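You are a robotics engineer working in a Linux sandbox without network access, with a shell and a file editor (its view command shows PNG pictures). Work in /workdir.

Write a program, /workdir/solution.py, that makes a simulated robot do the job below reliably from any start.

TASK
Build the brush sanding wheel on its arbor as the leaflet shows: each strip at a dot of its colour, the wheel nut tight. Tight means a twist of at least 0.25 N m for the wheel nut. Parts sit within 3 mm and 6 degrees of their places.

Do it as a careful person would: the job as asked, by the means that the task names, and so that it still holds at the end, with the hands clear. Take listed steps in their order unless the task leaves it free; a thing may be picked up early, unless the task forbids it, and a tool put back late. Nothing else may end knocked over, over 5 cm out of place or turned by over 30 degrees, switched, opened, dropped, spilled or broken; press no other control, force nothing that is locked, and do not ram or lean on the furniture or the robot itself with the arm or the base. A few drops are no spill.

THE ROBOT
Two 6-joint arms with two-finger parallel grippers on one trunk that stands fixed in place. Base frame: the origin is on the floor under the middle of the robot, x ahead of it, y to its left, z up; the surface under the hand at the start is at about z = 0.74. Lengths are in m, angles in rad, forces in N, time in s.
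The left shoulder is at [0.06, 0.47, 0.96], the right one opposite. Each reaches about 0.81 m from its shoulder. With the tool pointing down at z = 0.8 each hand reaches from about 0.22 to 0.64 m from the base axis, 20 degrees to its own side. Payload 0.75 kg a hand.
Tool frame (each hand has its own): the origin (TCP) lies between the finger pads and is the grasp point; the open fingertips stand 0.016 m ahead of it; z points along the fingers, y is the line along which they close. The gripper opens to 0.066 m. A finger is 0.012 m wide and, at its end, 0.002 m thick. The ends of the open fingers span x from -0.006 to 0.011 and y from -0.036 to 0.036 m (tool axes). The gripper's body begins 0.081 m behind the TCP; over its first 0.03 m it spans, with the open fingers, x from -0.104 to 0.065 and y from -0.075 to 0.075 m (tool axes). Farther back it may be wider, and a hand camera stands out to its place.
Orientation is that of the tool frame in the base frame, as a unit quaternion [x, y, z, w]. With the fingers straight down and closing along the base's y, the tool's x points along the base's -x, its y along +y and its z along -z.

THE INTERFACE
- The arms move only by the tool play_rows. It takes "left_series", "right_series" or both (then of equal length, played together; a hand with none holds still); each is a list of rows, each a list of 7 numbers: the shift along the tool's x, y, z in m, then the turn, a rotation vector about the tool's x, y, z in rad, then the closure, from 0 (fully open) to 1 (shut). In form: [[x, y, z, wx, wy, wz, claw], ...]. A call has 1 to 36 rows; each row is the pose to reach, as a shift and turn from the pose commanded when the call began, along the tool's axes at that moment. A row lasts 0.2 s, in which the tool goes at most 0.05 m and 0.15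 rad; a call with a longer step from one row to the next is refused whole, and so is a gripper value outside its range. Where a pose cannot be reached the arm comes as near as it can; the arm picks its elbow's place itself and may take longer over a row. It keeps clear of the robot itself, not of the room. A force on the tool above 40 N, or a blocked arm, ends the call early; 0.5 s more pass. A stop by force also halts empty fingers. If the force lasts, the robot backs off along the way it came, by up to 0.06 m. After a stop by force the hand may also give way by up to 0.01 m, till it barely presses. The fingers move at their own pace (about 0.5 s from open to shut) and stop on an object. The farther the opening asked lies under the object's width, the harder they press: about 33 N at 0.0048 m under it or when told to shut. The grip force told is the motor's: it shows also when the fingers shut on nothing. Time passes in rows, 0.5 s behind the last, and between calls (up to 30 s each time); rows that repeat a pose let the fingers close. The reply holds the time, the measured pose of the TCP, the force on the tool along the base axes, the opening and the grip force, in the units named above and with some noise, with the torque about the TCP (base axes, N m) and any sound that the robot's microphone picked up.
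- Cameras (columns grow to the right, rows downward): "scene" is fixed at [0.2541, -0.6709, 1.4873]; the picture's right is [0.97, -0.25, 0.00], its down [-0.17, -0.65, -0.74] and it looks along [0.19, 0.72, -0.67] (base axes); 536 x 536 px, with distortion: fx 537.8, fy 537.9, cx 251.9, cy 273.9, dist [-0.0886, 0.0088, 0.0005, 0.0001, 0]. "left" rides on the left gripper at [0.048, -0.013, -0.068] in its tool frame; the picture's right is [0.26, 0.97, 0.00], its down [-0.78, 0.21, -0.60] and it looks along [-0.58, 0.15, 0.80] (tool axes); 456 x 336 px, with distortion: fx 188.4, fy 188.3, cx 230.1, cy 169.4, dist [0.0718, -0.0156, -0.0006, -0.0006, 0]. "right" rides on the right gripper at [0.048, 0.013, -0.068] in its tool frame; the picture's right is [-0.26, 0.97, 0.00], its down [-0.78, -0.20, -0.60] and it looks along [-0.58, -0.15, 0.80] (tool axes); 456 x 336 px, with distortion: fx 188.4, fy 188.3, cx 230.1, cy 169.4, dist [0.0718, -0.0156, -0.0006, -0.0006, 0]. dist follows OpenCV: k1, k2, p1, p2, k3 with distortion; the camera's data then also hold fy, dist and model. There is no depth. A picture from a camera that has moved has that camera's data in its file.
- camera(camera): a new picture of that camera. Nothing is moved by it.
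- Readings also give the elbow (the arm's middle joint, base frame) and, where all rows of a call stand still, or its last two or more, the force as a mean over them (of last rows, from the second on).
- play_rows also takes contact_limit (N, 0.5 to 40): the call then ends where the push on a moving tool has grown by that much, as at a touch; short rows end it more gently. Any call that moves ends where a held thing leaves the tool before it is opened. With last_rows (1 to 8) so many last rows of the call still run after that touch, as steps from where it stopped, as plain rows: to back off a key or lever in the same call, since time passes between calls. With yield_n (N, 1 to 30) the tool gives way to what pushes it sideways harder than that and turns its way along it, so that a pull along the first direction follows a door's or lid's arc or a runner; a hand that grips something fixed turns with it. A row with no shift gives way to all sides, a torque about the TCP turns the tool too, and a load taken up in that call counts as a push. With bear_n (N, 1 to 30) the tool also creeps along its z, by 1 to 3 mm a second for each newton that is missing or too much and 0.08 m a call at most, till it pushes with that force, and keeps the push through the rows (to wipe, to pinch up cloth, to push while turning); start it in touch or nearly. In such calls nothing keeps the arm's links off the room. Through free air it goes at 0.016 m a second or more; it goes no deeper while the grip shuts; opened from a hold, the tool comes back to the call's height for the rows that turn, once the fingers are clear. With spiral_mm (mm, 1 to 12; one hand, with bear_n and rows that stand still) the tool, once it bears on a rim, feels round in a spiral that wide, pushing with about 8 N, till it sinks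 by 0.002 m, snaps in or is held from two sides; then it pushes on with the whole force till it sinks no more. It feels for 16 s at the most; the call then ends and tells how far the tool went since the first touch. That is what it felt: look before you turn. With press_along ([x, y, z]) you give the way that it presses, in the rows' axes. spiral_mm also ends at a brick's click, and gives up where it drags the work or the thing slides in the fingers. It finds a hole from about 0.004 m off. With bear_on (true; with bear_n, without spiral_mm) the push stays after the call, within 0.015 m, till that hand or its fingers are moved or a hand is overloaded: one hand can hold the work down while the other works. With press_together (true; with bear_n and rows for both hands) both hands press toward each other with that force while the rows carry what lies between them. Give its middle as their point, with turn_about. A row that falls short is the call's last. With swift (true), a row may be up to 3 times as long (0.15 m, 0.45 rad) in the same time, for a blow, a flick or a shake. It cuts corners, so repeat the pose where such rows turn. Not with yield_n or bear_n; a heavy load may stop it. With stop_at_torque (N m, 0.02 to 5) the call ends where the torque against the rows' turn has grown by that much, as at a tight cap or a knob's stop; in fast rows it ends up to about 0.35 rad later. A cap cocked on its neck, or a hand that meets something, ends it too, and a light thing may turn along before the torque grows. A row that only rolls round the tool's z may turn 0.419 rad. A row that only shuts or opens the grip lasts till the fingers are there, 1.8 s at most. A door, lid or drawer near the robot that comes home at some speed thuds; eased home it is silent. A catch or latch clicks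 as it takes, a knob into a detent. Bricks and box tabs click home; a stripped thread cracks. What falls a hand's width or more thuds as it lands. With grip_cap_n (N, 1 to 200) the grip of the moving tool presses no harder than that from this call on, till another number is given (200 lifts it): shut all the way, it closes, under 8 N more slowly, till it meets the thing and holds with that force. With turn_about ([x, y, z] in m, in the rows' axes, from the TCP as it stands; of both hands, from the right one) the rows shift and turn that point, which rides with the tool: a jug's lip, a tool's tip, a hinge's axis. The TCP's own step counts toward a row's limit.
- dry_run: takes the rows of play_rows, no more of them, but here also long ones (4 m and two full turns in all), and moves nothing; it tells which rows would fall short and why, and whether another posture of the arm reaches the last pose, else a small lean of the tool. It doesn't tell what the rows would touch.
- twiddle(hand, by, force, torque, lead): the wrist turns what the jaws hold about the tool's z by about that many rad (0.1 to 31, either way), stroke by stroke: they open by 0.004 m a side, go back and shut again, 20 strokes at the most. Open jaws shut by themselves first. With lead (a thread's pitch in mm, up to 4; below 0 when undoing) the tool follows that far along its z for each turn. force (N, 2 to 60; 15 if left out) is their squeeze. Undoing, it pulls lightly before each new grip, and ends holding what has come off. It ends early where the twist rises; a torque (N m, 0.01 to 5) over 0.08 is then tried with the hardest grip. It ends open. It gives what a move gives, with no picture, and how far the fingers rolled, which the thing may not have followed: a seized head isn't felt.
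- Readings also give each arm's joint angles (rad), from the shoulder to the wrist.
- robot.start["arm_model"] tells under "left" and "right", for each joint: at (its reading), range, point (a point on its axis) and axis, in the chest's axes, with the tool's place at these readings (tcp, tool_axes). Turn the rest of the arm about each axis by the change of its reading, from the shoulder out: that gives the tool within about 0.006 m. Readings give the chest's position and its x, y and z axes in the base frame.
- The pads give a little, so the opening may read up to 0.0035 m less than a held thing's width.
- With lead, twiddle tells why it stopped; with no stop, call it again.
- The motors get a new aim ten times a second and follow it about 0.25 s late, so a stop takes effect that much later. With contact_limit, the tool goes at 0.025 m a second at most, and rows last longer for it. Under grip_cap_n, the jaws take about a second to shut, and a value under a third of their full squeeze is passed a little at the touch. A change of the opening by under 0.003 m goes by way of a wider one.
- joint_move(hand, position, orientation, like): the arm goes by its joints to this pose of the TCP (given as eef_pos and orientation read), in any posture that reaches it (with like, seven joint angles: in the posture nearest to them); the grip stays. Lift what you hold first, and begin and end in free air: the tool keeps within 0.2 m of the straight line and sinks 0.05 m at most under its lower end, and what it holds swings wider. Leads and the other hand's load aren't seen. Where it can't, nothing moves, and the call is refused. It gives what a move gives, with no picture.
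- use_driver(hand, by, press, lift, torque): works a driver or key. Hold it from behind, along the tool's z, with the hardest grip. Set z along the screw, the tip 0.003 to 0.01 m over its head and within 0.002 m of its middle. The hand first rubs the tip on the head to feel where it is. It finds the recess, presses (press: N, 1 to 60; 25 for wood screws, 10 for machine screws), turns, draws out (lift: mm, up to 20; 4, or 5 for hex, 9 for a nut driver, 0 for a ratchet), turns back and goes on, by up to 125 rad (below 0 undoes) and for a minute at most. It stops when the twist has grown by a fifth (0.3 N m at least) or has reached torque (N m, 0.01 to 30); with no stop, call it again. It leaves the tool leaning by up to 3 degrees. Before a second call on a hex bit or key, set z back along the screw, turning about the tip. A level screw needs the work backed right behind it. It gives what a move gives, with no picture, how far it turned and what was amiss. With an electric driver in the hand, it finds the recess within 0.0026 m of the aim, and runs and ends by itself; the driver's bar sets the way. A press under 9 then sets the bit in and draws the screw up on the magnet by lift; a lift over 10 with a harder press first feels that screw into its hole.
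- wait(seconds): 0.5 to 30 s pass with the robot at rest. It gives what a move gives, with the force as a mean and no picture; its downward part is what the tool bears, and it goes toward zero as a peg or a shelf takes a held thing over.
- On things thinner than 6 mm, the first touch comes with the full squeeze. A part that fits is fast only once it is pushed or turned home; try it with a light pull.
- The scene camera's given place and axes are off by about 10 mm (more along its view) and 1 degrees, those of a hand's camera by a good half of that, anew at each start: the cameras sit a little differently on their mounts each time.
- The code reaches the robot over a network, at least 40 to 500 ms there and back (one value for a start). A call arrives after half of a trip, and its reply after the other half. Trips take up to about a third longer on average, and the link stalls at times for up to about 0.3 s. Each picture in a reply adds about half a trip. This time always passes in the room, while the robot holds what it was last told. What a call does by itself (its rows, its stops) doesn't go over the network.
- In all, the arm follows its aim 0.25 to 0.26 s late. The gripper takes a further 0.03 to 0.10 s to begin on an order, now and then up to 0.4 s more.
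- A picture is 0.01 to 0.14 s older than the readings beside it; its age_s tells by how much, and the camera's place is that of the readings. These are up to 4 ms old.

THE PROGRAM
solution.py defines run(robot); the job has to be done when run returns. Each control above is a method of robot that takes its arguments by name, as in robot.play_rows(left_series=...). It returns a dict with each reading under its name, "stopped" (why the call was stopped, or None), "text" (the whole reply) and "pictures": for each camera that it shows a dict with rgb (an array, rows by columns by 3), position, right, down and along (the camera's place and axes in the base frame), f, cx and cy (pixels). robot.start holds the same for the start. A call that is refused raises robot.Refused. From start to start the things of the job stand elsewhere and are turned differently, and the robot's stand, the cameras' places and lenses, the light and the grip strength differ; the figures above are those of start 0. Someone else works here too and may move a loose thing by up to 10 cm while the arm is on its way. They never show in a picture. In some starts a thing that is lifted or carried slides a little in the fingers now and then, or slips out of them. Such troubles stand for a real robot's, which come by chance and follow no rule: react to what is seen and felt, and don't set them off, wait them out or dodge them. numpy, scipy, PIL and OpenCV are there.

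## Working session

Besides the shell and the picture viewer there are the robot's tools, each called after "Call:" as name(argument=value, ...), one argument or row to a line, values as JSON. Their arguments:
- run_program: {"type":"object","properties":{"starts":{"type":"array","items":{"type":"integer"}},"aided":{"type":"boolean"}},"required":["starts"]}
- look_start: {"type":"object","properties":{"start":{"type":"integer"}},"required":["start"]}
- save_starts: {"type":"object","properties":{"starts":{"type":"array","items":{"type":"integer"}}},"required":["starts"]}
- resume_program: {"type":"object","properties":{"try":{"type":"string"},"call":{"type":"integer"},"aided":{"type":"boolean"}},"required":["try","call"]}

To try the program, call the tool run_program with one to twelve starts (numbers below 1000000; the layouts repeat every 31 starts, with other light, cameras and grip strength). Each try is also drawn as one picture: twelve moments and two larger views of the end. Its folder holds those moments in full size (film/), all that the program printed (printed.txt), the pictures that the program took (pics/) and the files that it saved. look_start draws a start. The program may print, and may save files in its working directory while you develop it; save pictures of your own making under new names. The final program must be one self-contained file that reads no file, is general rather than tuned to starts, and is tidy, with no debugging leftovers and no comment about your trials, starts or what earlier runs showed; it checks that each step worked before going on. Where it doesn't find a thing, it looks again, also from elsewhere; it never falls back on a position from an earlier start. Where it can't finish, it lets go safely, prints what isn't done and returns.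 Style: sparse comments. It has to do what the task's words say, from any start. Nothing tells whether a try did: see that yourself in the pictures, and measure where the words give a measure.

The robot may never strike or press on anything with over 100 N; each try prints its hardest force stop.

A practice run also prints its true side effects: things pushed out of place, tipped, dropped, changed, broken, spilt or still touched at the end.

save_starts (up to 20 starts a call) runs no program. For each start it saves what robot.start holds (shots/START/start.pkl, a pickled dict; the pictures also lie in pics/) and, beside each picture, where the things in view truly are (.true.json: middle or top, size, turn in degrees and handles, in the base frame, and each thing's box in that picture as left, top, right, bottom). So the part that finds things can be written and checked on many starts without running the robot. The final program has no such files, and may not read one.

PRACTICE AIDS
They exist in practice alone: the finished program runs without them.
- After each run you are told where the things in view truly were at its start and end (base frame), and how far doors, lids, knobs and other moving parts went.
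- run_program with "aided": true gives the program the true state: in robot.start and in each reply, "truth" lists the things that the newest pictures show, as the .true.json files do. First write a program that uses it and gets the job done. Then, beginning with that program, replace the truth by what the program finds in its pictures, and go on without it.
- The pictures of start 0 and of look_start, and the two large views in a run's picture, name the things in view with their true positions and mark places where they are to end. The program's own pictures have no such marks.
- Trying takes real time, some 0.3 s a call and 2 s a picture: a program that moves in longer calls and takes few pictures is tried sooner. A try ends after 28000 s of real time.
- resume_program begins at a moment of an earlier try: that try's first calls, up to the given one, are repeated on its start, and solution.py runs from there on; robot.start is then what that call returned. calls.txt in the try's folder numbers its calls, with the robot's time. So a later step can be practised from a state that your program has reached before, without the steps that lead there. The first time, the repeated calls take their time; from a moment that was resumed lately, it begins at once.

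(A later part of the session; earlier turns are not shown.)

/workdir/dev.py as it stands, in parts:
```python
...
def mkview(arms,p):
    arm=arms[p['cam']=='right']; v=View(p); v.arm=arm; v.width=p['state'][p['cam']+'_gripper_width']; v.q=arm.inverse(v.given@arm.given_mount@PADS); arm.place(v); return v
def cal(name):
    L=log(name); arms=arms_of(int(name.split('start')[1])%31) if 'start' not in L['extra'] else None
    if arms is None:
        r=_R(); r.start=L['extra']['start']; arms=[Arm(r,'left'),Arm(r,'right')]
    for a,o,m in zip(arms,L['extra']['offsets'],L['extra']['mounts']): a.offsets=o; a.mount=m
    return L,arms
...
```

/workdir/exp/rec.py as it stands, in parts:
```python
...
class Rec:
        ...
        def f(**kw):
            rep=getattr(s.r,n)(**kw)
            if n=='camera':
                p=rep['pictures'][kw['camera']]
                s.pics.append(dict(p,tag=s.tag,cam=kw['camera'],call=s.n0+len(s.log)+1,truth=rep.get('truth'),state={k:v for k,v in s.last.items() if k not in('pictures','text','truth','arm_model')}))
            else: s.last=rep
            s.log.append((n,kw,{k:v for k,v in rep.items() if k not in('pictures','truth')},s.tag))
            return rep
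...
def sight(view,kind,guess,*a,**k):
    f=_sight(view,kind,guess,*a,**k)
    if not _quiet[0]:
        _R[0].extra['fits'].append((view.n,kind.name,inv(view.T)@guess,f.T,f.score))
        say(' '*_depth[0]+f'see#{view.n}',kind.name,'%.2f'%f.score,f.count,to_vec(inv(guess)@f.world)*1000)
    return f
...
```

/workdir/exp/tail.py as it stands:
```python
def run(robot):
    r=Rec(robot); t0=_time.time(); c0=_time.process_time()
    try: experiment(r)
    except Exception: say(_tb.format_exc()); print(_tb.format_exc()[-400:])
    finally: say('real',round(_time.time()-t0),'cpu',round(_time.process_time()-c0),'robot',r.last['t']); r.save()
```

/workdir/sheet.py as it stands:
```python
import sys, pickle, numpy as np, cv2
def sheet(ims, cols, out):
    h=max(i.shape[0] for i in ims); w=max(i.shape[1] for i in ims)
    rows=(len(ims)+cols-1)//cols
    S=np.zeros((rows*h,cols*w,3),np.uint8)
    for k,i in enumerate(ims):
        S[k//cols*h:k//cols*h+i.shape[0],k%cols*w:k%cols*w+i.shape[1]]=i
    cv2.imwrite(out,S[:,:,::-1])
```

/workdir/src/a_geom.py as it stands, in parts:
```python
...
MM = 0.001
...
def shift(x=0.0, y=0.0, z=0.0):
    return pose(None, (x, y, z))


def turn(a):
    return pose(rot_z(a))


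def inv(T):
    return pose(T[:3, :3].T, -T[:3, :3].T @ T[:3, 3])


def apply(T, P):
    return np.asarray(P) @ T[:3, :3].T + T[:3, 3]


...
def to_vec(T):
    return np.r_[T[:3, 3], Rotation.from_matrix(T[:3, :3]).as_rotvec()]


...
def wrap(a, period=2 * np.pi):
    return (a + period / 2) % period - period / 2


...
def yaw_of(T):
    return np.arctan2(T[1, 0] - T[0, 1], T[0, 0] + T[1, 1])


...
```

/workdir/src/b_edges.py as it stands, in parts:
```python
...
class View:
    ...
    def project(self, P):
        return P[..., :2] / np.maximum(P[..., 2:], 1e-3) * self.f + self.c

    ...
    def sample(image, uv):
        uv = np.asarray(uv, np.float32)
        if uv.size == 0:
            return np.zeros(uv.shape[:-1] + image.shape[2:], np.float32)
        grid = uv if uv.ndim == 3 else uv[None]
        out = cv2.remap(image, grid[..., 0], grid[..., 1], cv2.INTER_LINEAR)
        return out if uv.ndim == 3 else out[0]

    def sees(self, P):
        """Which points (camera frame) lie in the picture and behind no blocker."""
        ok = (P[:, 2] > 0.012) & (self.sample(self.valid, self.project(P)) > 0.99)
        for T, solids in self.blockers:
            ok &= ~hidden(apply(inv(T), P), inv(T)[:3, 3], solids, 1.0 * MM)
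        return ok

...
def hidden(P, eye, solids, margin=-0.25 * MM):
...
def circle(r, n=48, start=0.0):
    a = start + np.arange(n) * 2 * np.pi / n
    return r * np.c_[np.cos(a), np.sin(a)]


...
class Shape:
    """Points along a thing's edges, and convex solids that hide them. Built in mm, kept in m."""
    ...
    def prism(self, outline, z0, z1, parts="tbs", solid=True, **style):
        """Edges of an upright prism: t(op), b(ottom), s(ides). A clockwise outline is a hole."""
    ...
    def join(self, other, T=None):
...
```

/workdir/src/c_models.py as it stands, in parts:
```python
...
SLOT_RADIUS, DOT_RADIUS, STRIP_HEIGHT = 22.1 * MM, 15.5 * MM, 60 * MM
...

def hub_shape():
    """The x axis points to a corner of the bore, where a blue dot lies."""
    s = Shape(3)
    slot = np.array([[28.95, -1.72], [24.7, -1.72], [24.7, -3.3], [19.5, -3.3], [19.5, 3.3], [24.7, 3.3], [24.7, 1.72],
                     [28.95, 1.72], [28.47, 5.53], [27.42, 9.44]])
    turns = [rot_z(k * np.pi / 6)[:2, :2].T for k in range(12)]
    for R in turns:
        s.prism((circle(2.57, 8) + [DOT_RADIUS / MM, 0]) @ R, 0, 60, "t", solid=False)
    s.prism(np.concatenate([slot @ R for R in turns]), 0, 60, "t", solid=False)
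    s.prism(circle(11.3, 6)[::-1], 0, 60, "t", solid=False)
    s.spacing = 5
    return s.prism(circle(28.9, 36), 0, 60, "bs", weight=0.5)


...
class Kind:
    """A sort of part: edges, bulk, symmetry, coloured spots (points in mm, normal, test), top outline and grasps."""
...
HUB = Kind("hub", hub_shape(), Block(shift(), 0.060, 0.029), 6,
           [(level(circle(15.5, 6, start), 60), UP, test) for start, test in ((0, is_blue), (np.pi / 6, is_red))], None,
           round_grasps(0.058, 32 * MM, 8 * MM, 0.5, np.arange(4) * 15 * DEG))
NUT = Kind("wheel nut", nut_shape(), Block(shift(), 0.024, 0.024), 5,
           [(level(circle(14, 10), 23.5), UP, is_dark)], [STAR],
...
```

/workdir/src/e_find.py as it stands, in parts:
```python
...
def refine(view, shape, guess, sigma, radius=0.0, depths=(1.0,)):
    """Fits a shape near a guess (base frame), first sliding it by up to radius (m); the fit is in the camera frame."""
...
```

```bash
cd /workdir && python3 - <<'E'
def sub(f,a,b):
    s=open(f).read(); assert a in s,(f,a); open(f,'w').write(s.replace(a,b))
sub('src/c_models.py','''def hub_shape():
    """The x axis points to a corner of the bore, where a blue dot lies."""''','''def hub_shape(mounted=False):
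    """The x axis points to a corner of the bore, where a blue dot lies. Once mounted, only the top counts."""''')
sub('src/c_models.py','''    s.prism(circle(11.3, 6)[::-1], 0, 60, "t", solid=False)
    s.spacing = 5
''','''    if mounted:
        return s.prism(circle(17 / 3 ** 0.5, 6), 60, 64.2, "").prism(circle(5, 12), 64.2, 84.2, "")
    s.prism(circle(11.3, 6)[::-1], 0, 60, "t", solid=False)
    s.spacing = 5
''')
sub('src/c_models.py','''NUT = Kind(''','''WHEEL = Kind("wheel", hub_shape(True), HUB.block, 6, HUB.spots)
NUT = Kind(''')
E
cat > t.py <<'E'
from dev import *
import re
top=Shape(1.5).prism(np.array([(-2.2,-2.85),(2.2,-2.85),(2.2,-1.4),(7.7,-1.4),(7.7,-3.55),(17,-3.55),(17,3.55),(7.7,3.55),(7.7,1.4),(2.2,1.4),(2.2,2.85),(-2.2,2.85)]),59,60,'t',solid=False)
def test(run,neg=False):
    L,arms=cal(run); plate=L['extra']['plate']; F=L['extra']['fits']; out=[]
    for n,name,g,T,sc in F:
        p=L['pics'][n]
        if 'strip' not in name: continue
        v=mkview(arms,p); W=v.T@g
        if np.linalg.norm(W[:2,3]-plate[:2,3])>0.03: continue
        z=W[2,3]-plate[2,3]
        if not (abs(z-0.04)<0.005 and not neg or neg and abs(z-0.075)<0.006): continue
        hub=plate@shift(z=0.04); f=sight(v,WHEEL,hub,[0.003]*3+[0.015,0.015,0.04],0.003)
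        slot=int(round(wrap(yaw_of(W)-yaw_of(hub))/(np.pi/6)))%12; H=f.world@turn(slot*np.pi/6)@shift(SLOT_RADIUS)
        test=is_red if 'coarse' in name else is_blue
        def col(P):
            C=apply(inv(v.T)@H,np.array(P)*MM); ok=v.sees(C)&~hidden(apply(inv(f.world)@H,np.array(P)*MM),inv(f.T)[:3,3],WHEEL.shape.solids); c=v.sample(v.soft,v.project(C))/v.white; return ''.join('?' if not o else 'X' if t else '.' for o,t in zip(ok,test(c)))
        s=refine(v,top,H,[0.0004,0.0004,0.0015,0.01,0.01,0.04])
        print(run[-2:],n,name[0],slot,'hub %.2f %d'%(f.score,f.count),(to_vec(inv(hub)@f.world)*1000).round(1)[[0,1,2,5]],col([(0,-1,60),(0,1,60),(-0.8,0,60),(1,0,60)]),col([(0,5.7,60),(0,-5.7,60),(5,4.8,60),(5,-4.8,60)]),'top %.2f %d dz %.1f'%(s.score,s.count,(v.T@s.T)[2,3]*1000-H[2,3]*1000))
test('015_start14');test('015_start12');test('012_start14',True);test('012_start0',True)
E
python3 t.py
```

```text
14 35 c 3 hub 0.93 208 [-0.4 -0.1 -1.  -2. ] XXXX .... top 0.74 39 dz 0.5
14 38 c 7 hub 0.91 229 [-1.2  0.6 -0.5 -4.6] XXXX .... top 0.78 39 dz 0.6
14 41 c 1 hub 0.92 211 [  0.1   0.2  -0.9 -19.2] XXXX .... top 0.77 39 dz 0.5
14 45 c 5 hub 0.92 228 [  0.5   0.1  -0.  -16.6] XXXX .... top 0.78 39 dz 0.4
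14 48 c 11 hub 0.91 95 [ -0.2  -0.3  -0.5 -10.4] ???? ?... top 0.48 39 dz -0.2
14 51 c 9 hub 0.88 228 [-0.5 -0.9 -0.6 -7.3] XXXX .... top 0.76 39 dz 0.2
14 54 f 10 hub 0.87 229 [ -0.1  -1.1  -0.8 -11.8] XXXX .... top 0.66 39 dz 0.4
14 59 f 2 hub 0.95 199 [  0.   -0.3  -1.  -18.1] XXXX .... top 0.70 39 dz 0.2
14 64 f 6 hub 0.92 228 [ -0.9   1.2  -0.3 -20.1] XXXX .... top 0.82 39 dz 0.4
14 69 f 8 hub 0.91 231 [ -1.1   0.1  -0.5 -23.2] XXXX .... top 0.73 39 dz 0.5
14 75 f 4 hub 0.91 206 [ 0.3 -0.3 -1.2 -6.4] XXXX .... top 0.75 39 dz 0.2
14 80 f 0 hub 0.91 102 [  0.2  -0.5  -0.9 -12.1] ???? ?.?. top 0.49 39 dz -0.3
12 35 c 7 hub 0.88 232 [ 0.3  0.6 -0.3 14. ] XXXX .... top 0.75 39 dz 0.6
12 40 c 3 hub 0.91 229 [-0.4  0.6 -0.7 49.9] XXXX .... top 0.80 39 dz 0.4
12 43 c 5 hub 0.93 230 [ 0.5  0.6 -0.2 50.5] XXXX .... top 0.74 39 dz 0.3
12 48 c 1 hub 0.93 210 [ 0.1  0.5 -0.9 46.2] XXXX .... top 0.74 39 dz 0.4
12 53 c 9 hub 0.88 229 [-0.3 -0.6 -0.5 22.8] XXXX .... top 0.87 39 dz -0.1
12 58 c 11 hub 0.86 229 [-0.3 -1.6 -0.8  5.5] XXXX .... top 0.80 39 dz 0.3
12 63 f 2 hub 0.92 225 [-0.1 -0.  -0.9 10.1] XXXX .... top 0.62 39 dz 0.6
12 66 f 10 hub 0.89 229 [-0.5 -1.  -0.3  3.4] XXXX .... top 0.74 39 dz 0.4
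12 71 f 6 hub 0.91 228 [-0.1  0.4 -0.1 11.7] XXXX .... top 0.77 39 dz 0.3
12 76 f 8 hub 0.91 230 [-0.3  0.  -0.4 19.7] XXXX .... top 0.75 39 dz 0.2
12 81 f 4 hub 0.91 227 [-0.2 -0.1 -0.6 32.4] XXXX .... top 0.65 39 dz 0.8
12 87 f 0 hub 0.91 150 [-0.1  0.1 -0.4 22.9] .... .... top 0.30 39 dz 0.0
14 35 c 3 hub 0.85 187 [ 0.1  0.  -0.9  6.5] XXXX .X.X top 0.41 39 dz -0.1
14 41 c 7 hub 0.76 210 [ -0.5   0.5  -0.5 -61.8] XXXX X.X. top 0.18 39 dz -0.2
14 46 c 1 hub 0.85 187 [ -0.1  -0.3  -1.2 -61.7] XXXX .X.X top 0.36 39 dz -0.2
t0 35 c 3 hub 0.86 175 [-0.1  0.  -0.5 -0.5] XXXX .X.X top 0.39 39 dz -0.0
t0 39 c 7 hub 0.76 207 [-0.2  0.1 -0.7  4.8] XXXX X.X. top 0.25 39 dz -0.1
t0 43 c 1 hub 0.89 170 [ 0.4 -0.3 -1.   1.4] XXXX .X.X top 0.45 39 dz -0.0
```

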